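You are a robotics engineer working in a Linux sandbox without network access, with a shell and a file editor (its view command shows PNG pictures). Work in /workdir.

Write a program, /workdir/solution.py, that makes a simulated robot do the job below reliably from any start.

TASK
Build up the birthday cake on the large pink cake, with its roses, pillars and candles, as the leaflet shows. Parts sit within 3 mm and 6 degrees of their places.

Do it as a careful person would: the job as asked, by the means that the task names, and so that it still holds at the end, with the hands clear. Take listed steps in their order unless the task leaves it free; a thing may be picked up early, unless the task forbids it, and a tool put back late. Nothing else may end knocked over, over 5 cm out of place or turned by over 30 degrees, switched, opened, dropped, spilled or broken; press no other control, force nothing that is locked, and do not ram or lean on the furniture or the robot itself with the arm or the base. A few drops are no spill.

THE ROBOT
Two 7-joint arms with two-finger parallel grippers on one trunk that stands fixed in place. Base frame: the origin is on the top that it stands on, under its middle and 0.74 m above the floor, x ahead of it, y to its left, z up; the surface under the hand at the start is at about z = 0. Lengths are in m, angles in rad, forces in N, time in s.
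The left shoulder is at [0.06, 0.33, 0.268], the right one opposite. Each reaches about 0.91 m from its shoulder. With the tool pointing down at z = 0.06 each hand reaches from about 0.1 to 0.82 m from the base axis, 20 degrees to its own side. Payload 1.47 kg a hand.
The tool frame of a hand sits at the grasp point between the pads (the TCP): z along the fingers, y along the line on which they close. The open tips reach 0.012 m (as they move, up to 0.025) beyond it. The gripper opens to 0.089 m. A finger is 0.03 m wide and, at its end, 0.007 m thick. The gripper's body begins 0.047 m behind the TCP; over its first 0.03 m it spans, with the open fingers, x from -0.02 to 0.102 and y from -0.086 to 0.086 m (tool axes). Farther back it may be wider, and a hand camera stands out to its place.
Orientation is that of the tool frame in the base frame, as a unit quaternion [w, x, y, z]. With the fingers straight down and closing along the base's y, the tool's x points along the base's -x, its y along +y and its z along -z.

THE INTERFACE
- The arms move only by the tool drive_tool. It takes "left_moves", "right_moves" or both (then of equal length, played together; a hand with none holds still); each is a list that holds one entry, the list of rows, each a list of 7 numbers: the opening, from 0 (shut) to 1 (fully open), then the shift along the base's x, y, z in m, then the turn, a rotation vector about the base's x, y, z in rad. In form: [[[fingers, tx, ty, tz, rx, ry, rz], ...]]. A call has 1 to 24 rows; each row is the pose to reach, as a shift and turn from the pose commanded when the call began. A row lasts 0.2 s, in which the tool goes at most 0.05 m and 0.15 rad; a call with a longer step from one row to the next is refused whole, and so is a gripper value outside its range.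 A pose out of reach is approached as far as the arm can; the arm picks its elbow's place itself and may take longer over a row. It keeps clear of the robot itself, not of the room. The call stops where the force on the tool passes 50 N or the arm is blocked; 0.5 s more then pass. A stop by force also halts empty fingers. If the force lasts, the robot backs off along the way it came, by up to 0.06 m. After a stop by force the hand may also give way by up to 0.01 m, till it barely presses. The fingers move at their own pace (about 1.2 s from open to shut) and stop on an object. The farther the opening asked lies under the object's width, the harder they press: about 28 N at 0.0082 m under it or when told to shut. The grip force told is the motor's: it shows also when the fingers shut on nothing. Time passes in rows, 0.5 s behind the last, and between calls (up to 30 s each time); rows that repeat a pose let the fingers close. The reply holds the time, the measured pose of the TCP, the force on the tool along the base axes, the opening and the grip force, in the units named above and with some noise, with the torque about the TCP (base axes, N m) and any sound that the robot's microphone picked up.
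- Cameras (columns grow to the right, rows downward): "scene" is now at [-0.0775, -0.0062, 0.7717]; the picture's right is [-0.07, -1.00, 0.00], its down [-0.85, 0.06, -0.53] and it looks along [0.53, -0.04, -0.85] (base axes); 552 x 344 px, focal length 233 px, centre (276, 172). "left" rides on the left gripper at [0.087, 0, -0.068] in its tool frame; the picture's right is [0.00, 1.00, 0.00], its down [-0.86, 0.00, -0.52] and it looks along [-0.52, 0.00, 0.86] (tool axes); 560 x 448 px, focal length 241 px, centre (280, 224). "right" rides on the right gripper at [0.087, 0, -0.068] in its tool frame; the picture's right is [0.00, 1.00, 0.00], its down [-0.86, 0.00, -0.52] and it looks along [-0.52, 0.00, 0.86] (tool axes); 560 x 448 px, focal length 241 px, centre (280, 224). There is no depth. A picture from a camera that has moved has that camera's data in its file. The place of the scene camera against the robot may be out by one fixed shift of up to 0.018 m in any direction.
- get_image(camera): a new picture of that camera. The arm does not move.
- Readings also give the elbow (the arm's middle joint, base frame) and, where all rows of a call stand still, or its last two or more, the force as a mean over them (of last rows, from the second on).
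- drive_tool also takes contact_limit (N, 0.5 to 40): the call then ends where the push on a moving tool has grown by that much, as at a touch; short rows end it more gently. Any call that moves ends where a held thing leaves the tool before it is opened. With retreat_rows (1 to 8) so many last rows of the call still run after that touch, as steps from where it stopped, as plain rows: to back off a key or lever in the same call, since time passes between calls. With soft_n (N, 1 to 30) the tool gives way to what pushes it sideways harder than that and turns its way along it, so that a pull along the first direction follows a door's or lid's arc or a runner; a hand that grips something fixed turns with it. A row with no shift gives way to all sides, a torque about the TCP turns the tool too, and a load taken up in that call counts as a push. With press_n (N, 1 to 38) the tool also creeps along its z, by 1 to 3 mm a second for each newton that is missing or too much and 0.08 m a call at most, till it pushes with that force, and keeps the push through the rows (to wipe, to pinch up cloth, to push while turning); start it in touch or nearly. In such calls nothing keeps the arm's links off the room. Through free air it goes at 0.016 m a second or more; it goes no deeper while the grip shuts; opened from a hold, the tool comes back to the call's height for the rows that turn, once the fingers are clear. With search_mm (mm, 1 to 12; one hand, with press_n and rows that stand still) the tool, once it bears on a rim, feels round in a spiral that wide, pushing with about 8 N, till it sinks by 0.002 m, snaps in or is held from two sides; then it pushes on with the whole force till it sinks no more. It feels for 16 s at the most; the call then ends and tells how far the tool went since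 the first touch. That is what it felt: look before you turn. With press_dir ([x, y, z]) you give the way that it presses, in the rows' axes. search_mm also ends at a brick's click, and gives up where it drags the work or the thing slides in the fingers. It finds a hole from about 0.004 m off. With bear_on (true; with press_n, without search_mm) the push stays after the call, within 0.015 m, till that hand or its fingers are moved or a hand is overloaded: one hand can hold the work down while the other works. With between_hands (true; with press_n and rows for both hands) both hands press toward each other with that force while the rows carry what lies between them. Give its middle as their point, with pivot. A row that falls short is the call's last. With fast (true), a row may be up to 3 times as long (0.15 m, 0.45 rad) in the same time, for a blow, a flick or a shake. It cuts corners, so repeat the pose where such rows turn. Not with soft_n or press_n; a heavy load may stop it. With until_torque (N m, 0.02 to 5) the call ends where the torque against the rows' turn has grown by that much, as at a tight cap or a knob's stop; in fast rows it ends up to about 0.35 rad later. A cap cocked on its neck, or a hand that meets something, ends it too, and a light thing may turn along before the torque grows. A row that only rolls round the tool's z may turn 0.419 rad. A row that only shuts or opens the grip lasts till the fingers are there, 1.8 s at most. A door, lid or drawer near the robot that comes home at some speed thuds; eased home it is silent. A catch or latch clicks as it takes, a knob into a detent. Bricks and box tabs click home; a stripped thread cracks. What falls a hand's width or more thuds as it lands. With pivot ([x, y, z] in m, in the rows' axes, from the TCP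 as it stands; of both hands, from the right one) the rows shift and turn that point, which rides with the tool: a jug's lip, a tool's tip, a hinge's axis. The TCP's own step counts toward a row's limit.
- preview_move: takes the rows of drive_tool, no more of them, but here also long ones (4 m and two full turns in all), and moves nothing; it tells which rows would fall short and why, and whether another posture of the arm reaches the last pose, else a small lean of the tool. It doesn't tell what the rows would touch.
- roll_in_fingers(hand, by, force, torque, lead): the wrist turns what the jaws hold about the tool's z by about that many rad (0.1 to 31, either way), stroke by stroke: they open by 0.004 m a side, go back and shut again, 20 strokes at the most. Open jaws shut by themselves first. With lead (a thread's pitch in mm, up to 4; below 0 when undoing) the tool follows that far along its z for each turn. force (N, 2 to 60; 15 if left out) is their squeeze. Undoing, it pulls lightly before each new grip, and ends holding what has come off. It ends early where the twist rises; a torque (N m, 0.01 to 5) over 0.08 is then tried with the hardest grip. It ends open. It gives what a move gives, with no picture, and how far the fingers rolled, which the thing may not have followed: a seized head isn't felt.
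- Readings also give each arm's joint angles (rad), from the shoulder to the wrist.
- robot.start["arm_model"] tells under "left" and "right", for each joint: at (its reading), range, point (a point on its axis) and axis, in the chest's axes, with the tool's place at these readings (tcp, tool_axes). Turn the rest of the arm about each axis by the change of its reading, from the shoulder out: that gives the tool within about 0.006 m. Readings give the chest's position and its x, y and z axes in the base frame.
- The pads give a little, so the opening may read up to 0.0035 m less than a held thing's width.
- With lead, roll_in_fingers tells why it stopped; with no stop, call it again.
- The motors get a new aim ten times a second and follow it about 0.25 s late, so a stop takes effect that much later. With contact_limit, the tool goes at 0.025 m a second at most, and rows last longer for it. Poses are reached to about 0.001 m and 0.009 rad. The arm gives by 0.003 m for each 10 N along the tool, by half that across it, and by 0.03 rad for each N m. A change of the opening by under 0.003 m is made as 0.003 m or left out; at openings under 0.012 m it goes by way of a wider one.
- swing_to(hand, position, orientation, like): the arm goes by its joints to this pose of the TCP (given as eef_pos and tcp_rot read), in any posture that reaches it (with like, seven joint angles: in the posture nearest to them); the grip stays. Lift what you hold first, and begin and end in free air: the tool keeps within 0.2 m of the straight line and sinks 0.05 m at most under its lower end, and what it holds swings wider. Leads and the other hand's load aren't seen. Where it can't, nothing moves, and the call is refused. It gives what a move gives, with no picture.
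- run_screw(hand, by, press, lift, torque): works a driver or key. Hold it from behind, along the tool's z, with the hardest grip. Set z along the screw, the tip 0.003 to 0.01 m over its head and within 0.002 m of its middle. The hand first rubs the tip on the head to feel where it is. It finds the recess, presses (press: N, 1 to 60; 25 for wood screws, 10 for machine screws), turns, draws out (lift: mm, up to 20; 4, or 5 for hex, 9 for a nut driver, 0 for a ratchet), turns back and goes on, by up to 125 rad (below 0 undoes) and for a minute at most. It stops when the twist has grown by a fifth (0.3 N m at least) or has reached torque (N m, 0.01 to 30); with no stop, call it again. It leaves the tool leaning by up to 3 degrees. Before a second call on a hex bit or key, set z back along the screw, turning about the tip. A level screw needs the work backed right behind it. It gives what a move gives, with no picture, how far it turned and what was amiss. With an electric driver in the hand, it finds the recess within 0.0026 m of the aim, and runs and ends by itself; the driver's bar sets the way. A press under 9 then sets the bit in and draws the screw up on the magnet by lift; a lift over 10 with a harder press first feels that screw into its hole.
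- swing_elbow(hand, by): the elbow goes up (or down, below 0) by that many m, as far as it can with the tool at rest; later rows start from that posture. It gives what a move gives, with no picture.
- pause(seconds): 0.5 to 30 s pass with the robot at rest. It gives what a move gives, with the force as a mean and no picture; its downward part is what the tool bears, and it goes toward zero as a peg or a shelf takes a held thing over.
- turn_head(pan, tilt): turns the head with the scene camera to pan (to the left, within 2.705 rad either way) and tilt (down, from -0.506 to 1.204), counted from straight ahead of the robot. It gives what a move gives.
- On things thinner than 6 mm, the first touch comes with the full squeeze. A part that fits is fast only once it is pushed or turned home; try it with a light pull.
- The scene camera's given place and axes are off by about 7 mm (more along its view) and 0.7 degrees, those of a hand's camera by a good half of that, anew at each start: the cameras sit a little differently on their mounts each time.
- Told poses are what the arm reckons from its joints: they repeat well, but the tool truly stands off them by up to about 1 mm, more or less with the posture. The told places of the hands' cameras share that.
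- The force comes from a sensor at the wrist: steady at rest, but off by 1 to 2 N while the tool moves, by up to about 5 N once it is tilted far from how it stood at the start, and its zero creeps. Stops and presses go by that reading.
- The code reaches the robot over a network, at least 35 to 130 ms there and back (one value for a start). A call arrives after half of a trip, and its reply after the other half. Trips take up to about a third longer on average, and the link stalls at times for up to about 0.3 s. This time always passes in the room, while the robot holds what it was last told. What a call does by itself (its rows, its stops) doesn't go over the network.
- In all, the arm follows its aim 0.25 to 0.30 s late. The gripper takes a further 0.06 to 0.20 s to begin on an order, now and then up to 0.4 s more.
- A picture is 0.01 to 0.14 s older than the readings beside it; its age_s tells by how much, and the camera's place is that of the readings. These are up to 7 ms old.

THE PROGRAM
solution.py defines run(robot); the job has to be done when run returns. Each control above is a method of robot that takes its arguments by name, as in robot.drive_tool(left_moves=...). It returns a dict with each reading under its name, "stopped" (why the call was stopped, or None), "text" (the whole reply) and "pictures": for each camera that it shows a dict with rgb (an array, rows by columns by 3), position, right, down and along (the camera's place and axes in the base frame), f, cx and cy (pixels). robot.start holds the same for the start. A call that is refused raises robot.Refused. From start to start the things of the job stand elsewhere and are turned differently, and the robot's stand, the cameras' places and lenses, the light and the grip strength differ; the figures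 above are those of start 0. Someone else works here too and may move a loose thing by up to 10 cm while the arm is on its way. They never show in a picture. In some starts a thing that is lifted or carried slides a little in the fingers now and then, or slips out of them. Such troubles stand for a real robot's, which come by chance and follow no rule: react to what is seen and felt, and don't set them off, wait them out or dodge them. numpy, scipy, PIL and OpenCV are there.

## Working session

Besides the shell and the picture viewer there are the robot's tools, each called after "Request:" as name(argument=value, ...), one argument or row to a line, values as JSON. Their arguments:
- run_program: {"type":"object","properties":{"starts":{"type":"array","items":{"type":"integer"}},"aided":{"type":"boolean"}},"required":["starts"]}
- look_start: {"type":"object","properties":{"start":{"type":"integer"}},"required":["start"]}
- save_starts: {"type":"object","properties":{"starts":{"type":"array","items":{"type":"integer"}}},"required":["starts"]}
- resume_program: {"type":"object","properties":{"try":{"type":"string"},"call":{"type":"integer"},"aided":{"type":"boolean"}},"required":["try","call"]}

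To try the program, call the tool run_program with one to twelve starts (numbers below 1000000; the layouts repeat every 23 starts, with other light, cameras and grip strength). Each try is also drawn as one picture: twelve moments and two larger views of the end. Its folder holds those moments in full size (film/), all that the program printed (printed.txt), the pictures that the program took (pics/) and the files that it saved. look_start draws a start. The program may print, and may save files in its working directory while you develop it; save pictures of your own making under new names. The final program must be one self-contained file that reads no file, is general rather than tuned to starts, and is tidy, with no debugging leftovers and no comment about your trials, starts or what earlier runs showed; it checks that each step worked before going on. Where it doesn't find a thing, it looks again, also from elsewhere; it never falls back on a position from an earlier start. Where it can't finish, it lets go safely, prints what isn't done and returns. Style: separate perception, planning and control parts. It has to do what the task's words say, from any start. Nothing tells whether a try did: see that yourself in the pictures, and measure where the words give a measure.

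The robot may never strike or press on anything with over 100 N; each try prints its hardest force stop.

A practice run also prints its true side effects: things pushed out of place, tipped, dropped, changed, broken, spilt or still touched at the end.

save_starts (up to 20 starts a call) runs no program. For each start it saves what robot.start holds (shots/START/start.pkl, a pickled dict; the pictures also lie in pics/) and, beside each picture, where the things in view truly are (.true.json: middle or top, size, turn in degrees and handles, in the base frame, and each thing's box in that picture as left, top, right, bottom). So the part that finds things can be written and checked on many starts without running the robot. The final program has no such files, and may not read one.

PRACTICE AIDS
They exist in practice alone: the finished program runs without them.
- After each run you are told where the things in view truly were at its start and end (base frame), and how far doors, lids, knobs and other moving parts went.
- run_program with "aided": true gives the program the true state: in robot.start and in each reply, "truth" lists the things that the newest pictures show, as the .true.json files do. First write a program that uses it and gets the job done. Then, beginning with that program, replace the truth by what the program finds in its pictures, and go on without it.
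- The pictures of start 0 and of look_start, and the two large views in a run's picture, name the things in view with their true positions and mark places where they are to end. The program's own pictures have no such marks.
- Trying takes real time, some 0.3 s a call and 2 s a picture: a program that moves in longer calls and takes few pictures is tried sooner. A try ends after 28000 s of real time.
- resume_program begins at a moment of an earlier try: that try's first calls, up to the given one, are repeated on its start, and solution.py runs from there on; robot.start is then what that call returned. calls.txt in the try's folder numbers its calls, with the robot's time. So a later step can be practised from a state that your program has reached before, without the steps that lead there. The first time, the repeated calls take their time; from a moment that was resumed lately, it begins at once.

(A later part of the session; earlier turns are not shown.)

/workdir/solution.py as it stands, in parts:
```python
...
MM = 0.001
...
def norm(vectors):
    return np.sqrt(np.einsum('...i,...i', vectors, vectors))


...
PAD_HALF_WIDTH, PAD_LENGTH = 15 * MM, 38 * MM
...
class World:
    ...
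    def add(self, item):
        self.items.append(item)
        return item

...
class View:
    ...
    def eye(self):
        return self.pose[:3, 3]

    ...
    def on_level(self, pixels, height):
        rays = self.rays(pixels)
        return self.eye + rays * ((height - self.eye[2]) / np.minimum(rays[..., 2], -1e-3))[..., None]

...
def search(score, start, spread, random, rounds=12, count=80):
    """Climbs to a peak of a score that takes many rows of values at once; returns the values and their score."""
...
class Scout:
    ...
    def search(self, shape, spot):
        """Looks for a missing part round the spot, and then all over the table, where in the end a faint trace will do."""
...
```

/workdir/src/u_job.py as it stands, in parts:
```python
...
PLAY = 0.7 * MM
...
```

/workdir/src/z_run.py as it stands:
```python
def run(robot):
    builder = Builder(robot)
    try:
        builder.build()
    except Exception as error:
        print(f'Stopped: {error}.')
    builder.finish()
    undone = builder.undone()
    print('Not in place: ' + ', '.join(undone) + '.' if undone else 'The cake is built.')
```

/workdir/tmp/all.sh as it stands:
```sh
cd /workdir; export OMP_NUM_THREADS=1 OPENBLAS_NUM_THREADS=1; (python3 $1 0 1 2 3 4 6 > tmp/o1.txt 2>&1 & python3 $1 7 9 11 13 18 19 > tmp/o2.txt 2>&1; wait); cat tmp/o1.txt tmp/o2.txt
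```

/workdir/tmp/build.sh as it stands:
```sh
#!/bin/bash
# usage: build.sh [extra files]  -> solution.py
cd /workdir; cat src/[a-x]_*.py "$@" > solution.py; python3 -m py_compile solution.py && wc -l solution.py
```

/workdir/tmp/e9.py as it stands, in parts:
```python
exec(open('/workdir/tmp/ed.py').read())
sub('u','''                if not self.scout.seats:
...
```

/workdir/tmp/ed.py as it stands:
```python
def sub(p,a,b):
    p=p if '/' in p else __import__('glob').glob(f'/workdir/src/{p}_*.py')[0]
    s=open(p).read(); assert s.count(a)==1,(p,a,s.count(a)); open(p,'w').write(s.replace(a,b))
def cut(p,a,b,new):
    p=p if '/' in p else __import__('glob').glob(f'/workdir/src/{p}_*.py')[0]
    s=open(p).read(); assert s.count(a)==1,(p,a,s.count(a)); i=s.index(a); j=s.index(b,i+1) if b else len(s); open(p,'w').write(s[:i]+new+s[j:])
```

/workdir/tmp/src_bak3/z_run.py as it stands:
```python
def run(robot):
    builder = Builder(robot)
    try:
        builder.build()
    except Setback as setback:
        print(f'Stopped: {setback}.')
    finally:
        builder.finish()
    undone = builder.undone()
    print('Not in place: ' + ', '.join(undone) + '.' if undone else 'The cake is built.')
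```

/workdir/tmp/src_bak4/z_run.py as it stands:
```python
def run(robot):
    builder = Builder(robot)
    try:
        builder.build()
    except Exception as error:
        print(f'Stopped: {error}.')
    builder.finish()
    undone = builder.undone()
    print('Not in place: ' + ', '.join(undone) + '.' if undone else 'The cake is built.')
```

```bash
cd /workdir && cp -r src tmp/src_bak5 && bash tmp/build.sh src/z_run.py && time bash tmp/all.sh tmp/dry.py 2>&1 | cut -c1-260 | tail -60
```

```text
2796 solution.py
<string>:2750: RuntimeWarning: divide by zero encountered in scalar divide
0 cpu 42s t=1003 n=462 plaNone:feet2 [ 0.48 -0.08  0.31] el[-0.03, -0.03] d[0.18, 0.18] q6 1.1 | smaNone:[((3.4), (0.08600000000000001)), ((2.1), (0.07200000000000001))]
1 cpu 48s t=1073 n=496 red2:LAY | plaNone:feet2 [ 0.48 -0.08  0.31] el[-0.03, -0.03] d[0.18, 0.18] q6 1.1 | smaNone:[((3.3), (0.08600000000000001)), ((2.0), (0.08600000000000001))]
2 cpu 123s t=1055 n=485 red4:DRAG | pil7:LAY | pil8:LAY | plaNone:feet2 [0.48 0.08 0.31] el[-0.03, -0.03] d[0.18, 0.18] q6 0.8 | smaNone:[((1.6), (0.08600000000000001)), ((2.5), (0.07200000000000001))]
3 cpu 50s t=1003 n=465 plaNone:feet2 [ 0.48 -0.08  0.31] el[-0.03, -0.03] d[0.18, 0.18] q6 1.1 | smaNone:[((3.2), (0.07200000000000001)), ((1.8), (0.08600000000000001))]
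4 cpu 73s t=1114 n=518 yel5:ik?,LAY,LAY | pil8:LAY | plaNone:feet2 [0.48 0.08 0.31] el[-0.03, -0.03] d[0.18, 0.18] q6 1.0 | smaNone:[((1.6), (0.08600000000000001)), ((3.5), (0.07200000000000001))] | hol3:noroute[l [ 0.9  1.  -0.   1.  -0.9  2.6  2.3]>[-0.2  0.
6 cpu 52s t=1102 n=519 red0:LAY,ik? | pil9:noroute[r [ 0.2 -0.4 -0.   2.2  0.   1.4  1. ]>[-0.1  0.3  0.   2.1  0.5  0.7  1.3] ends[0.027 0.006]] | plaNone:feet2 [0.48 0.08 0.31] el[-0.03, -0.03] d[0.18, 0.18] q6 0.8 | smaNone:[((1.6), (0.08600000000000001)), 
<string>:2750: RuntimeWarning: divide by zero encountered in scalar divide
7 cpu 51s t=1071 n=493 plaNone:feet2 [ 0.48 -0.08  0.31] el[-0.03, -0.03] d[0.18, 0.18] q6 1.1 | smaNone:[((3.2), (0.08600000000000001)), ((2.0), (0.08600000000000001))],ik? | hol3:LAY,LAY
9 cpu 47s t=1042 n=479 pil9:DRAG | plaNone:feet2 [ 0.48 -0.08  0.31] el[-0.03, -0.03] d[0.18, 0.18] q6 1.1 | smaNone:[((3.3), (0.07200000000000001)), ((2.2), (0.08600000000000001))]
11 cpu 54s t=1010 n=468 pil6:LAY | plaNone:feet2 [0.48 0.08 0.31] el[-0.03, -0.03] d[0.18, 0.18] q6 0.8 | smaNone:[((1.6), (0.08600000000000001)), ((1.8), (0.07200000000000001))]
13 cpu 67s t=1118 n=515 yel3:LAY | yel5:LAY | pil7:LAY | plaNone:feet2 [ 0.48 -0.08  0.31] el[-0.03, -0.03] d[0.18, 0.18] q6 1.1 | smaNone:[((4.0), (0.055)), ((2.7), (0.08600000000000001))]
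18 cpu 99s t=1139 n=519 yel3:LAY | pil6:LAY | pil8:DRAG | plaNone:feet2 [ 0.48 -0.08  0.31] el[-0.03, -0.03] d[0.18, 0.18] q6 1.1 | smaNone:[((3.4), (0.07200000000000001)), ((2.2), (0.08600000000000001))] | hol3:LAY
19 cpu 48s t=983 n=453 plaNone:feet2 [0.48 0.08 0.31] el[-0.03, -0.03] d[0.18, 0.18] q6 0.8 | smaNone:[((1.6), (0.08600000000000001)), ((4.5), (0.055))]
real	6m31.119s
user	11m41.052s
sys	0m45.475s
```

```bash
cd /workdir && cat src/u_job.py src/z_run.py; cat tmp/devlog.py tmp/dev.py tmp/r1.py
```

```text
# ======================================================================================
# Control: the job
# ======================================================================================

FAIR_COST, DETOUR_COST, PATIENCE = 8.0, 4.5, 12
TOUCH, PUSH, PULL = 3.0, 6.5, 14.0
PLAY = 0.7 * MM


class Builder:
    """Brings the parts into their seats, one after the other."""

    def __init__(self, robot):
        self.world = World()
        self.planner = Planner(robot.start, self.world)
        self.handling = Handling(self.planner)
        self.arms = Arms(robot, self.planner)
        self.scout = Scout(self.arms)
        self.close_views, self.detours = {}, collections.Counter()
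        self.held, self.fumbles = None, 0

    def build(self):
        """Takes the leaflet's steps in order. The roses, which stay within reach, are checked again at the end."""
        for attempts_left in (2, 1, 0):
            try:
                self.scout.survey()
                break
            except Setback:
                if not attempts_left:
                    raise
                self.arms.park()
        for seats in self.scout.seats + self.scout.seats[:1]:
            self.complete(seats)
            if len(seats) > 1:
                with contextlib.suppress(NoWay):
                    self.scout.review(seats)
                self.complete(seats)

    def finish(self):
        """Puts down whatever is still in a hand, and takes the hands away from the work."""
        for _ in range(3):
            with contextlib.suppress(Setback):
                if self.held:
                    self.lay_down([])
        with contextlib.suppress(Setback):
            self.arms.park()

    def undone(self):
        """The names of the parts that are not in their places."""
        if not self.scout.seats:
            return ['all parts']
        return [seat.shape.name for seats in self.scout.seats for seat in seats if not seat.part]

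    def complete(self, seats):
        """Works till the seats of one step are filled, and sorts out what goes wrong on the way."""
        trouble, in_vain = None, 0
        while free := [seat for seat in seats if not seat.part]:
            if in_vain > PATIENCE:
                raise trouble or Setback(f'a {free[0].shape.name} would not go into its place')
            self.handling.whim = 0.1 * max(in_vain - 1, 0)
            try:
                if trouble:
                    self.recover(trouble)
                trouble = None
                self.advance(free)
            except Setback as setback:
                trouble = setback
            in_vain = 0 if any(seat.part for seat in free) else in_vain + 1

    def recover(self, trouble):
        """Finds out again what the trouble has put in doubt."""
        self.close_views.clear()
        if self.held:
            self.fumbles += 1
            self.feel()
        if isinstance(trouble, NoWay):
            self.arms.park()
        elif isinstance(trouble, Lost) and trouble.shape in PARTS:
            self.scout.search(trouble.shape, trouble.spot)
        elif isinstance(trouble, Lost):
            self.scout.search_cake(trouble.shape)

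    def advance(self, seats):
        """Takes one step toward filling the seats: seats a part, or brings it to where it is easier to take."""
        if self.held:
            hand, thing, hold = self.held
            put = self.insertion(seats, thing, hand, hold[None], np.zeros(1)) if self.fumbles < 3 else None
        elif seats[0].shape is SMALL_CAKE:
            return self.mount(seats[0])
        else:
            thing, pick, put = self.choose(seats)
            if seat := self.seat_under(thing, seats):
                return self.confirm(thing, seat)
            if pick is None:
                return self.shove(thing)
            self.take(thing, pick)
        if put is None:
            return self.lay_down(seats)
        return self.insert(min(seats, key=lambda seat: norm((put.tool @ put.hold - seat.pose)[:3, 3])), put)

    def mount(self, seat):
        """Sets the small cake on the spike, once there is room for the hands on both sides of it."""
        scout, small = self.scout, self.scout.small
        if scout.lacking(HOLDER):
            scout.search(HOLDER, small.top)
        scout.check_spike(seat)
        scout.locate(small, 20 * MM)
        plan = plan_cradle(self.handling, small, seat)
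        if plan is None:
            return self.clear_stand(seat)
        if not Bearer(self.arms, small, plan).mount():
            raise Setback('the small cake did not get onto the spike')
        scout.locate(small, 8 * MM, 12 * MM)
        if norm(small.top - seat.pose[:3, 3]) > 4 * MM:
            raise Setback('the small cake does not sit on the plate')
        seat.part = small
        return None

    def clear_stand(self, seat):
        """Takes away a loose part that keeps the hands from the small cake."""
        small = self.scout.small
        near = sorted(self.scout.loose(HOLDER) + self.scout.loose(CANDLE), key=lambda thing: small.distance(thing.middle))
        thing = next((thing for i, thing in enumerate(near) if plan_cradle(self.handling, small, seat, near[:i + 1])), None)
        if thing is None:
            raise Setback('no way to take the small cake')
        self.close_views[thing] = self.scout.inspect(thing)
        detour = self.handling.paired(thing, functools.partial(self.laying, thing), False)
        if detour is None:
            return self.shove(thing)
        self.take(thing, detour[0])
        return self.lay_down([])

    @staticmethod
    def seat_under(thing, seats):
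        """The seat in which a part stands already, or None."""
        for seat in seats:
            miss = thing.top - seat.pose[:3, 3]
            if seat.shape is thing.shape and thing.axis[2] < -0.99 and norm(miss[:2]) < 3 * MM and miss[2] < seat.shape.entry - 4 * MM:
                return seat
        return None

    def choose(self, seats):
        """The part to take next, and its pick and insertion if it has any. Awkward parts go first, while there is most room."""
        shapes = dict.fromkeys(seat.shape for seat in seats)
        plans, parts = [], [thing for shape in shapes for thing in self.scout.loose(shape)]
        for thing in sorted(parts, key=lambda thing: -thing.axis[2]):
            if thing not in self.close_views:
                self.close_views[thing] = self.scout.inspect(thing)
            if self.seat_under(thing, seats):
                return thing, None, None
            direct = self.handling.paired(thing, functools.partial(self.insertion, seats, thing), True)
            if direct:
                plans.append((direct[1].cost, thing, *direct))
            toll = DETOUR_COST * (1 + self.detours[thing])
            if not direct or direct[1].cost > toll + 1:
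                detour = self.handling.paired(thing, functools.partial(self.laying, thing), False)
                if detour:
                    plans.append((detour[1].cost + toll, thing, detour[0], None))
            if any(plan[0] < FAIR_COST for plan in plans):
                break
        if plans:
            return min(plans, key=lambda plan: plan[0])[1:]
        if len(parts) < len(seats):
            raise Lost(next(seat.shape for seat in seats if self.scout.lacking(seat.shape)), seats[0].mouth)
        return min(parts, key=lambda thing: self.detours[thing]), None, None

    def insertion(self, seats, thing, hand, holds, costs):
        return self.handling.insertion(hand, thing, holds, costs, [seat for seat in seats if seat.shape is thing.shape])

    def layings(self, thing, hand, holds, costs, count):
        return self.handling.layings(hand, thing, holds, costs, self.handling.free_spots(hand, self.scout.board, thing), count)

    def laying(self, thing, hand, holds, costs):
        return next(iter(self.layings(thing, hand, holds, costs, 1)), None)

    def serves(self, put, thing, seats):
        """Whether a part that this move has laid down can then be taken straight to a seat."""
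        pose = put.tool @ put.hold
        floor = level_under(pose[:3, 3], [self.world.mat()])
        lying = Thing(thing.shape, frame(axes_along(pose[:3, 2] * [1, 1, 0], UP), pose[:3, 3] * [1, 1, 0] + UP * (floor + thing.shape.radius)))
        self.world.add(lying)
        plan = self.handling.paired(lying, functools.partial(self.insertion, seats, lying), True)
        self.world.items.remove(lying)
        return plan is not None and plan[1].cost < FAIR_COST

    def shove(self, thing):
        """Gets a part out of a corner: pushes it from behind if there is room for that, else drags it by its top."""
        self.detours[thing] += 1
        plans = {on_top: move for on_top in (False, True) if (move := self.handling.shoving(thing, on_top))}
        if not plans:
            raise Setback(f'no way to take a {thing.name}')
        on_top, move = min(plans.items(), key=lambda plan: plan[1].cost)
        arms, hand, shift = self.arms, move.hand, (move.tool @ move.hold - thing.pose)[:3, 3]
        self.handling.shunned.append(move.tool)
        del self.close_views[thing]
        arms.grip(hand, move.opening)
        arms.go(hand, shifted(move.tool, UP * LIFT), move.joints)
        arms.slide(hand, shifted(move.tool, UP * (8 if on_top else 22) * MM), 12 * MM, 1)
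        touched = arms.slide(hand, shifted(move.tool, -UP * 5 * MM * on_top), 1.5 * MM, 1, contact_limit=TOUCH)
        start = arms.pose(hand)
        if on_top:
            arms.slide(hand, shifted(start, shift), 4 * MM, 1, press_n=5, press_dir=[0, 0, -1], contact_limit=PULL)
        elif not touched:
            arms.slide(hand, shifted(move.tool, shift), 4 * MM, 1, contact_limit=PUSH)
        thing.place(shifted(thing.pose, (arms.pose(hand) - start)[:3, 3] * [1, 1, 0]))
        arms.slide(hand, shifted(arms.pose(hand), UP * LIFT), 10 * MM)

    def take(self, thing, pick):
        """Closes in on the part, looks once more, pinches it and lifts it."""
        arms, hand, views, before = self.arms, pick.hand, self.close_views.pop(thing), thing.pose
        arms.grip(hand, pick.opening)
        arms.go(hand, drawn_back(pick.tool, STAND_OFF), pick.joints)
        self.scout.check(thing, views + [arms.picture(hand)])
        tool = self.handling.eased(hand, thing.pose @ inverse(before) @ pick.tool, pick)
        arms.slide(hand, drawn_back(tool, 22 * MM), rests=1)
        arms.slide(hand, tool, 4 * MM, 2, contact_limit=TOUCH + 1)
        barred = norm(arms.pose(hand)[:3, 3] - tool[:3, 3]) > 4 * MM
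        if barred or arms.grip(hand, 0.0) < 2.5 * MM:
            self.handling.shunned.append(tool)
            arms.grip(hand, pick.opening)
            arms.slide(hand, drawn_back(tool, STAND_OFF))
            raise Setback(f'the fingers {"did not get to" if barred else "missed"} a {thing.name}')
        self.world.items.remove(thing)
        self.note_hold(hand, thing, pinched(inverse(arms.pose(hand)) @ thing.pose, thing.shape))
        arms.slide(hand, shifted(arms.pose(hand), UP * 15 * MM), 5 * MM, contact_limit=PULL)
        arms.slide(hand, shifted(tool, UP * LIFT), 15 * MM)
        self.feel()

    def note_hold(self, hand, thing, hold):
        self.held = (hand, thing, hold)
        self.arms.load[hand] = thing.shape.balls(hold)

    def forget_hold(self):
        self.arms.load[self.held[0]], self.held, self.fumbles = np.zeros((0, 4)), None, 0

    def feel(self):
        """Makes sure that the part is still between the fingers."""
        hand, thing, _ = self.held
        self.arms.rest()
        if self.arms.opening(hand) < 2.5 * MM:
            self.forget_hold()
            raise Lost(thing.shape, self.arms.pose(hand)[:3, 3])

    def let_go(self, opening, rise):
        hand, thing, hold = self.held
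        tool = self.arms.pose(hand)
        self.arms.grip(hand, opening)
        self.forget_hold()
        self.world.add(thing).place(tool @ hold)
        self.arms.slide(hand, shifted(self.arms.pose(hand), UP * 15 * MM), 5 * MM)
        self.arms.slide(hand, shifted(tool, UP * rise))

    def lay_down(self, seats):
        """Lays the held part on a free spot, if possible so that it is easy to take to one of the seats."""
        hand, thing, hold = self.held
        puts = self.layings(thing, hand, hold[None], np.zeros(1), 10)
        if not puts:
            raise Setback(f'no place to lay down a {thing.name}')
        meant = thing.shape is not PLATE and any(seat.shape is thing.shape for seat in seats)
        put = next((put for put in puts if meant and self.serves(put, thing, seats)), puts[0])
        self.arms.go(hand, shifted(put.tool, UP * LIFT), put.joints)
        self.feel()
        self.arms.slide(hand, shifted(put.tool, UP * 15 * MM))
        self.arms.slide(hand, shifted(put.tool, -UP * MM), 2 * MM, 1, contact_limit=TOUCH)
        self.let_go(put.opening, LIFT)
        self.detours[thing] += 1

    def measure_hold(self, seat, put, trust, sides):
        """Looks at the held part over its seat and corrects the hold; returns the part's pose."""
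        arms, (hand, thing, hold) = self.arms, self.held
        thing.place(arms.pose(hand) @ hold)
        views = self.scout.register(self.scout.watch(hand, thing, seat, put.joints, sides), seat, thing.solids)
        pose = fit_held(thing.shape, [view.past(self.world.solids()) for view in views], thing.pose,
                        arms.pose(hand), self.planner.random, trust)
        self.note_hold(hand, thing, inverse(arms.pose(hand)) @ pose)
        return pose

    def align(self, seat, put, trust, sides):
        """Hovers over the seat till it is known how the part lies in the hand; returns the move that fits that, or None."""
        arms, (hand, thing, _), entry = self.arms, self.held, seat.shape.entry
        for _ in range(4):
            hover = shifted(put.tool, UP * (entry + HOVER - (put.tool @ put.hold - seat.pose)[2, 3]))
            if norm((arms.pose(hand) - hover)[:3, 3]) > 0.03 or np.abs(arms.joints(hand) - put.joints[1]).max() > 0.45:
                arms.go(hand, shifted(put.tool, UP * (entry + LIFT)), put.joints)
            arms.slide(hand, hover, 12 * MM, 1)
            self.feel()
            pose = self.measure_hold(seat, put, trust, sides)
            put = self.handling.insertion(hand, thing, self.held[2][None], np.zeros(1), [seat], pose)
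            if put is None or (steps_between(arms.pose(hand), put.tool, 1, 0.09) == 1 and norm((pose - seat.pose)[:2, 3]) < 5 * MM):
                break
        return put

    def feel_in(self, seat, put, count, span):
        """Lowers the held part into the seat's mouth, trying beside the aim if it bears on the rim; tells whether it went in.

        Once its tapered tip is past the rim, it gets a firmer push.
        """
        arms, hand, entry = self.arms, put.hand, seat.shape.entry
        mouth = shifted(put.tool, UP * (entry - (put.tool @ put.hold - seat.pose)[2, 3]))
        for probe in probes(seat, put.tool, count, span):
            arms.slide(hand, shifted(probe @ mouth, UP * 4 * MM), 6 * MM, 2)
            arms.slide(hand, shifted(probe @ mouth, UP * 3 * MM), 1 * MM, 2)
            idle = arms.force(hand)[2]
            for limit in (TOUCH, PUSH - 1.5):
                stopped = arms.slide(hand, shifted(probe @ mouth, -UP * min(0.6 * entry, 8 * MM)), 0.8 * MM, 2, contact_limit=limit)
                if not stopped and arms.force(hand)[2] - idle < limit / 2:
                    return True
                if (mouth - arms.pose(hand))[2, 3] < 3.5 * MM:
                    break
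            arms.slide(hand, shifted(arms.pose(hand), UP * 8 * MM), 4 * MM)
        return False

    def use_play(self, hand, seat):
        """Shifts a part within the play of its hole, to make up for the small cake standing a little off its place."""
        for base in self.scout.placed():
            if base.part is seat.host:
                miss = min((transform(base.pose, base.shape.holes) - seat.mouth) * [1, 1, 0], key=norm)
                self.arms.slide(hand, shifted(self.arms.pose(hand), miss * min(0.4, PLAY / norm(miss))))

    def insert(self, seat, put):
        """Brings the held part over its seat, feels it in and pushes it home."""
        hand, thing, hold = self.held
        if thing.shape is PLATE:
            self.note_hold(hand, thing, self.scout.find_feet(hand, hold))
            put = self.insertion([seat], thing, hand, self.held[2][None], np.zeros(1))
        for trust, sides, count, span in ((0.11, 1, 2, 2 * MM), (0.02, 2, 6, 2 * MM), (0.02, 2, 8, 3.5 * MM)):
            put = put and self.align(seat, put, trust, sides)
            if put and self.feel_in(seat, put, count, span):
                self.use_play(hand, seat)
                self.arms.press(hand, put.tool[2, 3], PUSH)
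                self.let_go(put.opening, seat.shape.entry + LIFT)
                return self.confirm(thing, seat)
        self.arms.slide(hand, shifted(self.arms.pose(hand), UP * LIFT))
        return self.lay_down([seat])

    def confirm(self, thing, seat):
        """Checks that the part stands in its seat, and pushes it down while it stands proud."""
        self.close_views.pop(thing, None)
        for _ in range(3):
            height = self.scout.gauge(thing, seat)
            if height < 1.8 * MM:
                seat.part = thing
                return thing.place(seat.pose)
            thing.place(shifted(seat.pose, UP * height))
            tamp = self.seat_under(thing, [seat]) and self.handling.tamping(thing, seat)
            if not tamp:
                break
            self.arms.grip(tamp.hand, 0.0)
            self.arms.go(tamp.hand, shifted(tamp.tool, UP * LIFT), tamp.joints)
            self.arms.slide(tamp.hand, shifted(tamp.tool, UP * (height + 3 * MM)), 12 * MM, 1)
            self.arms.press(tamp.hand, tamp.tool[2, 3], PUSH)
            self.arms.slide(tamp.hand, shifted(tamp.tool, UP * LIFT))
        raise Setback(f'a {thing.name} does not go home')


def run(robot):
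    builder = Builder(robot)
    try:
        builder.build()
    except Exception as error:
        print(f'Stopped: {error}.')
    builder.finish()
    undone = builder.undone()
    print('Not in place: ' + ', '.join(undone) + '.' if undone else 'The cake is built.')
import pickle, time
_LOG = open('log.txt', 'a', buffering=1)
def log(*a):
    with np.printoptions(precision=4, suppress=True, linewidth=200):
        print(*a, file=_LOG)
class Spy:
    """dev only: logs every call"""
    def __init__(s, robot):
        s.r = robot; s.start = robot.start; s.Refused = robot.Refused; s.n = 0; s.t0 = time.time(); s.truth = None; s.cpu = time.process_time()
    def __getattr__(s, name):
        f = getattr(s.r, name)
        def call(**kw):
            s.n += 1; cpu = time.process_time() - s.cpu
            try: o = f(**kw)
            except s.Refused as e:
                log(f'#{s.n}', name, 'REFUSED', e); s.n -= 1; raise
            s.cpu = time.process_time()
            s.truth = o.get('truth', s.truth)
            hs = [h for h in HANDS if kw.get('hand') == h or h + '_moves' in kw]
            txt = f'   #{s.n} {name} rt={time.time()-s.t0:.0f} cpu={cpu:.1f} t={o.get("clock")} ' + ' '.join(f'{k}={v}' for k, v in kw.items() if k not in ('left_moves','right_moves','position','orientation','like','hand'))
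            for h in hs:
                if name == 'drive_tool': txt += f' {h} n={len(kw[h+"_moves"][0])} d={np.round(np.array(kw[h+"_moves"][0][-1][1:4])*1000,1)}'
                if name == 'swing_to': txt += f' {h} err={np.round((np.array(o[h+"_eef_pos"])-kw["position"])*1000,1)} dq={np.abs(np.array(o[h+"_joint angles"])-kw["like"]).max():.2f}'
                txt += f' p={o[h+"_eef_pos"]} F={o.get(h+"_mean force",o[h+"_force"])} w={o[h+"_opening"]} q={np.round(o[h+"_joint angles"],2).tolist()}'
            if o.get('stopped'): txt += ' STOPPED ' + str(o['stopped'])
            odd = {k: v for k, v in o.items() if not k.startswith(('left_','right_','chest','head','truth','text','pictures','clock','stopped','arm_model')) and 'allow' not in k}
            if odd: txt += ' ' + str(odd)
            log(txt); return o
        return call
import os, traceback
KEY={'red rose':'red sugar','yellow rose':'yellow sugar','pillar':'pillar','holder':'holder','candle':'twist','plate':'separator','small cake':'small white','large cake':'large pink'}
SHAPES={s.name:s for s in (PLATE,*ROSES.values(),CANDLE,PILLAR,HOLDER,BIG_CAKE,SMALL_CAKE,FOOT,BOARD)}
G={}
def vs(shape,pose):
    T=[x for x in (G['robot'].truth or []) if KEY[shape.name] in x['name']]
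    c=pose[:3,3]+pose[:3,2]*(0.039 if shape is PLATE else shape.length)/2; tilt=np.degrees(angle_between(pose[:3,2],-UP))
    if not T: return f'at {np.round(c,4)} tilt {tilt:.0f}'
    x=min(T,key=lambda x:norm(c-x['centre'])); return f'at {np.round(c,3)} err {np.round((c-x["centre"])*1000,1)} tilt {tilt:.0f}/{x.get("tilt")}'
def desc(m): return None if m is None else f'{m.hand[0]} {"E" if abs(m.hold[1,2])>.7 else "b"}{np.degrees(np.arctan2(m.hold[0,2],m.hold[2,2])):.0f} t{np.degrees(angle_between(m.tool[:3,2],-UP)):.0f} w{m.opening*1000:.0f} c{m.cost:.1f}'
def hook(owner,name,before=None,after=None):
    f=owner[name] if isinstance(owner,dict) else getattr(owner,name)
    def g(*a,**k):
        if before: before(*a,**k)
        r=f(*a,**k)
        if after: after(r,*a,**k)
        return r
    owner.__setitem__(name,g) if isinstance(owner,dict) else setattr(owner,name,g)
class Pk(pickle.Pickler):
    def persistent_id(s,o):
        if isinstance(o,Shape): return ('shape',o.name)
        if isinstance(o,type) and o.__name__ in globals() and globals()[o.__name__] is o: return ('class',o.__name__)
        if isinstance(o,np.ndarray) and o.dtype==np.float32 and o.ndim>1 and o.size>10000: return ('none',0)
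class Upk(pickle.Unpickler):
    def persistent_load(s,p): return SHAPES[p[1]] if p[0]=='shape' else globals()[p[1]] if p[0]=='class' else None
def dump(name,o):
    with open(name,'wb') as f: Pk(f).dump(o)
def save_state(b,tag):
    n=G['robot'].n; sc=b.scout
    dump(f'state{n}.pkl',dict(items=b.world.items,scout={k:v for k,v in vars(sc).items() if k not in('arms','planner','world','random')},arms={k:v for k,v in vars(b.arms).items() if k not in ('robot','planner')},held=b.held,n=n,start={k:v for k,v in G['start'].items() if k in('arm_model','chest axes','chest position')}))
    log(f'== STATE {n} {tag} t={b.arms.reading.get("clock")} rt={time.time()-G["robot"].t0:.0f}')
def load_state(robot,path):
    d=Upk(open(path,'rb')).load(); robot.start={**robot.start,**d['start']}; b=Builder(robot); G['start']=d['start']
    b.world.items[:]=d['items']; vars(b.scout).update(d['scout']); vars(b.arms).update(d['arms']); b.held=d['held']; robot.n=d['n']; b.scout.survey=lambda:None; return b
def pic(r,arms,hand):
    r.n=G['robot'].n; r.cast=arms.casts.get(hand); r.truth=G['robot'].truth; dump(f'view{r.n}.pkl',r)
hook(Arms,'picture',after=pic)
hook(Builder,'advance',before=lambda b,seats:save_state(b,f'{seats[0].shape.name} {len(seats)}'))
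hook(Builder,'recover',before=lambda b,t:log('!! TROUBLE',type(t).__name__,t))
hook(Builder,'choose',after=lambda r,b,seat:log('* plan',r[0].name,desc(r[1]),'>',desc(r[2])))
hook(Scout,'inspect',before=lambda s,t:log('* inspect',t.name,vs(t.shape,t.pose)),after=lambda r,s,t:log('*   ->',vs(t.shape,t.pose),[v.n for v in r]))
hook(Scout,'check',after=lambda r,s,t,v:log('* check',vs(t.shape,t.pose),v[-1].n))
hook(globals(),'find_parts',after=lambda r,sh,*a:log('* found',sh.name,np.round([f for f,t in r],2)))
hook(globals(),'find_mat',after=lambda r,*a:log('* mat',round(r[1],2)))
hook(globals(),'calibrate',after=lambda r,*a:log('* calib',round(r[2],2),vs(BIG_CAKE,r[0])))
hook(Landmarks,'offset',after=lambda r,m,v,**k:log('* offset',v.hand,v.n,np.round(r[0]*1000,1),round(r[1],2),round(r[2],2),f'd={norm(v.eye-m.focus):.2f} el={np.degrees(np.arcsin(unit(v.eye-m.focus)[2])):.0f}'))
def _held(r,sh,views,pose,tool,rnd,trust):
    r=(r,float(np.divide(*Fitter(sh,views,None).support(r[None,:3,3],r[None,:3,2]))[0]))
    log('* held',vs(sh,r[0]),f'fit {r[1]:.2f} moved',np.round((r[0]-pose)[:3,3]*1000,1),f'{np.degrees(angle_between(r[0][:3,2],pose[:3,2])):.1f}'); dump(f'held{G["robot"].n}.pkl',dict(shape=sh,views=[(v.n,v.pose) for v in views],pose=r[0],prior=pose,items=G['b'].world.items))
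hook(globals(),'fit_held',after=_held)
hook(globals(),'turn_to_feet',after=lambda r,v,p:log('* feet',round(r[1],2),np.degrees(azimuth_of(r[0][:3,0]))%90))
hook(Arms,'press',after=lambda r,*a:log('* pressed, short',round(r*1000,1)))
hook(Handling,'tamping',after=lambda r,*a:log('* TAMP',desc(r)))
hook(Builder,'confirm',after=lambda r,b,t,seat:log('* SEATED',t.name,vs(t.shape,seat.pose)))
hook(globals(),'height_over_seat',after=lambda r,*a:log('* height',round(r[0]*1000,1),round(r[1],2)))
def begin(robot,resume=None):
    robot=G['robot']=Spy(robot); G['start']=robot.start
    G['b']=b=load_state(robot,resume) if resume else Builder(robot)
    return b
def _moved(r,arms,hand):
    T=G['robot'].truth or []; K=G.setdefault('known',{})
    for t in T:
        if t['name'].count('cake') and 'pillar' not in t['name'] or 'separator' in t['name'] or 'leaflet' in t['name']:
            c=np.array(t['centre'])
            if t['name'] in K and norm(c-K[t['name']])>0.0025: log('* MOVED',t['name'],K[t['name']],c,t.get('tilt'),t.get('turn'))
            if t['name'] not in K or norm(c-K[t['name']])>0.0025: K[t['name']]=c
hook(Arms,'picture',after=_moved)
hook(Builder,'serves',after=lambda r,b,put,*a:log('* serves',r,desc(put)))
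hook(Landmarks,'motion',after=lambda r,m,*a:log('* motion',np.round((transform(r[0],m.top[None])[0]-m.top)*1000,1),round(np.degrees(azimuth_of(r[0][:3,0])),1),'fit',round(r[1],2)))
hook(Scout,'locate',after=lambda r,s,c,*a:log('* locate',c.name,vs(c.shape,c.pose)))
hook(Builder,'mount',after=lambda r,b,seat:log('* NOTE','SMALL' if seat.part else 'cleared'))
hook(Builder,'shove',before=lambda b,t:log('* NOTE drag'))
hook(Handling,'shoving',after=lambda r,h,t,top:log('* shoveplan',top,r and (round(r.cost,1),r.hand,r.tool[:3,3],(r.tool@r.hold-t.pose)[:2,3])))
hook(Scout,'review',after=lambda r,s,seats:log('* NOTE','R'+''.join('?' for x in seats if not x.part)))
hook(globals(),'find_leaflet',after=lambda r,*a:log('* leaflet',r[0][:3,3],r[0][:3,0],round(r[1],2),[(t['centre'],t.get('yaw')) for t in G['robot'].truth or [] if 'leaflet' in t['name']]))
hook(Scout,'check_spike',after=lambda r,s,seat:log('* spike',np.round(seat.place[:3,3]*1000,1),vs(PLATE,shifted(seat.pose,-UP*.030))))
hook(Bearer,'weight',after=lambda r,b:log('* weight',round(r,2),b.arms.force('left'),b.arms.force('right'),*([vs(SMALL_CAKE,b.pose())] if b.holds else [])))
hook(globals(),'plan_cradle',after=lambda r,*a:log('* cradle',r and [desc(m) for m in r.moves]))
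def run(robot):
    b=begin(robot,globals().get('RESUME'))
    try: b.build()
    except Exception: log(traceback.format_exc()); print(traceback.format_exc()[-300:])
    save_state(b,'end'); b.finish(); print(b.undone()); log('* NOTE','DONE' if not b.undone() else 'UNDONE')
```

```bash
cd /workdir && python3 - <<'E'
exec(open('/workdir/tmp/ed.py').read())
sub('u',"miss * min(0.4, PLAY / norm(miss))","miss * PLAY / max(norm(miss), 2.5 * PLAY)")
E
grep -n "PLAY" src/u_job.py; bash tmp/build.sh src/z_run.py; python3 - <<'E'
import ast,re,collections
src=open('/workdir/solution.py').read(); t=ast.parse(src)
names=collections.Counter(re.findall(r'[A-Za-z_]\w*',src))
defs=set()
for n in ast.walk(t):
    if isinstance(n,(ast.FunctionDef,ast.ClassDef)): defs.add(n.name)
for n in t.body:
    if isinstance(n,ast.Assign):
        for x in ast.walk(n.targets[0]):
            if isinstance(x,ast.Name): defs.add(x.id)
    if isinstance(n,(ast.Import,ast.ImportFrom)):
        for a in n.names: defs.add((a.asname or a.name).split('.')[0])
print('unused',[d for d in defs if names[d]<2])
print([l for l in src.splitlines() if re.search(r'open\(|print\(|truth|pickle|start \d|trial|TODO',l)])
print(max(map(len,src.splitlines())))
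E
```

```text
7:PLAY = 0.7 * MM
318:                self.arms.slide(hand, shifted(self.arms.pose(hand), miss * PLAY / max(norm(miss), 2.5 * PLAY)))
2796 solution.py
unused ['PAD_LENGTH', 'run', 'on_level']
["        print(f'Stopped: {error}.')", "    print('Not in place: ' + ', '.join(undone) + '.' if undone else 'The cake is built.')"]
143
```

```bash
cd /workdir && grep -n -B2 -A2 "PAD_LENGTH" src/*.py; grep -n -B2 -A8 "def on_level" src/*.py; grep -ln "on_level\|PAD_LENGTH" tmp/*.py
```

```text
src/b_robot.py-6-OTHER = {'left': 'right', 'right': 'left'}
src/b_robot.py-7-WIDEST = 89 * MM
src/b_robot.py:8:PAD_HALF_WIDTH, PAD_LENGTH = 15 * MM, 38 * MM
src/b_robot.py-9-MOUNT = frame(np.array([[0, 1, 0], [-0.8558, 0, -0.5173], [-0.5173, 0, 0.8558]]).T, (0.087, 0, -0.068))
src/b_robot.py-10-HEAD_POST = [Cylinder(np.zeros(3), UP, 0.2, 0.06), Box(frame(origin=(0.02, 0, 0.13)), (0.09, 0.035, 0.07)),
src/d_view.py-48-        return unit(np.concatenate([flat, np.ones_like(flat[..., :1])], -1) @ self.pose[:3, :3].T)
src/d_view.py-49-
src/d_view.py:50:    def on_level(self, pixels, height):
src/d_view.py-51-        rays = self.rays(pixels)
src/d_view.py-52-        return self.eye + rays * ((height - self.eye[2]) / np.minimum(rays[..., 2], -1e-3))[..., None]
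src/d_view.py-53-
src/d_view.py-54-    def shows(self, pixels, margin=0):
src/d_view.py-55-        return ((pixels >= margin) & (pixels <= self.size - 1 - margin)).all(-1)
src/d_view.py-56-
src/d_view.py-57-    def depth_of(self, solids):
src/d_view.py-58-        """How far each pixel sees before it meets one of the solids, erring on the near side."""
```

```bash
cd /workdir && python3 - <<'E'
exec(open('/workdir/tmp/ed.py').read())
sub('b',"PAD_HALF_WIDTH, PAD_LENGTH = 15 * MM, 38 * MM","PAD_HALF_WIDTH = 15 * MM")
sub('d','''    def on_level(self, pixels, height):
        rays = self.rays(pixels)
        return self.eye + rays * ((height - self.eye[2]) / np.minimum(rays[..., 2], -1e-3))[..., None]

''','')
E
bash tmp/build.sh src/z_run.py; grep -c "on_level\|PAD_LENGTH" solution.py; cp solution.py tmp/final_v1.py
```

```text
2792 solution.py
0
```

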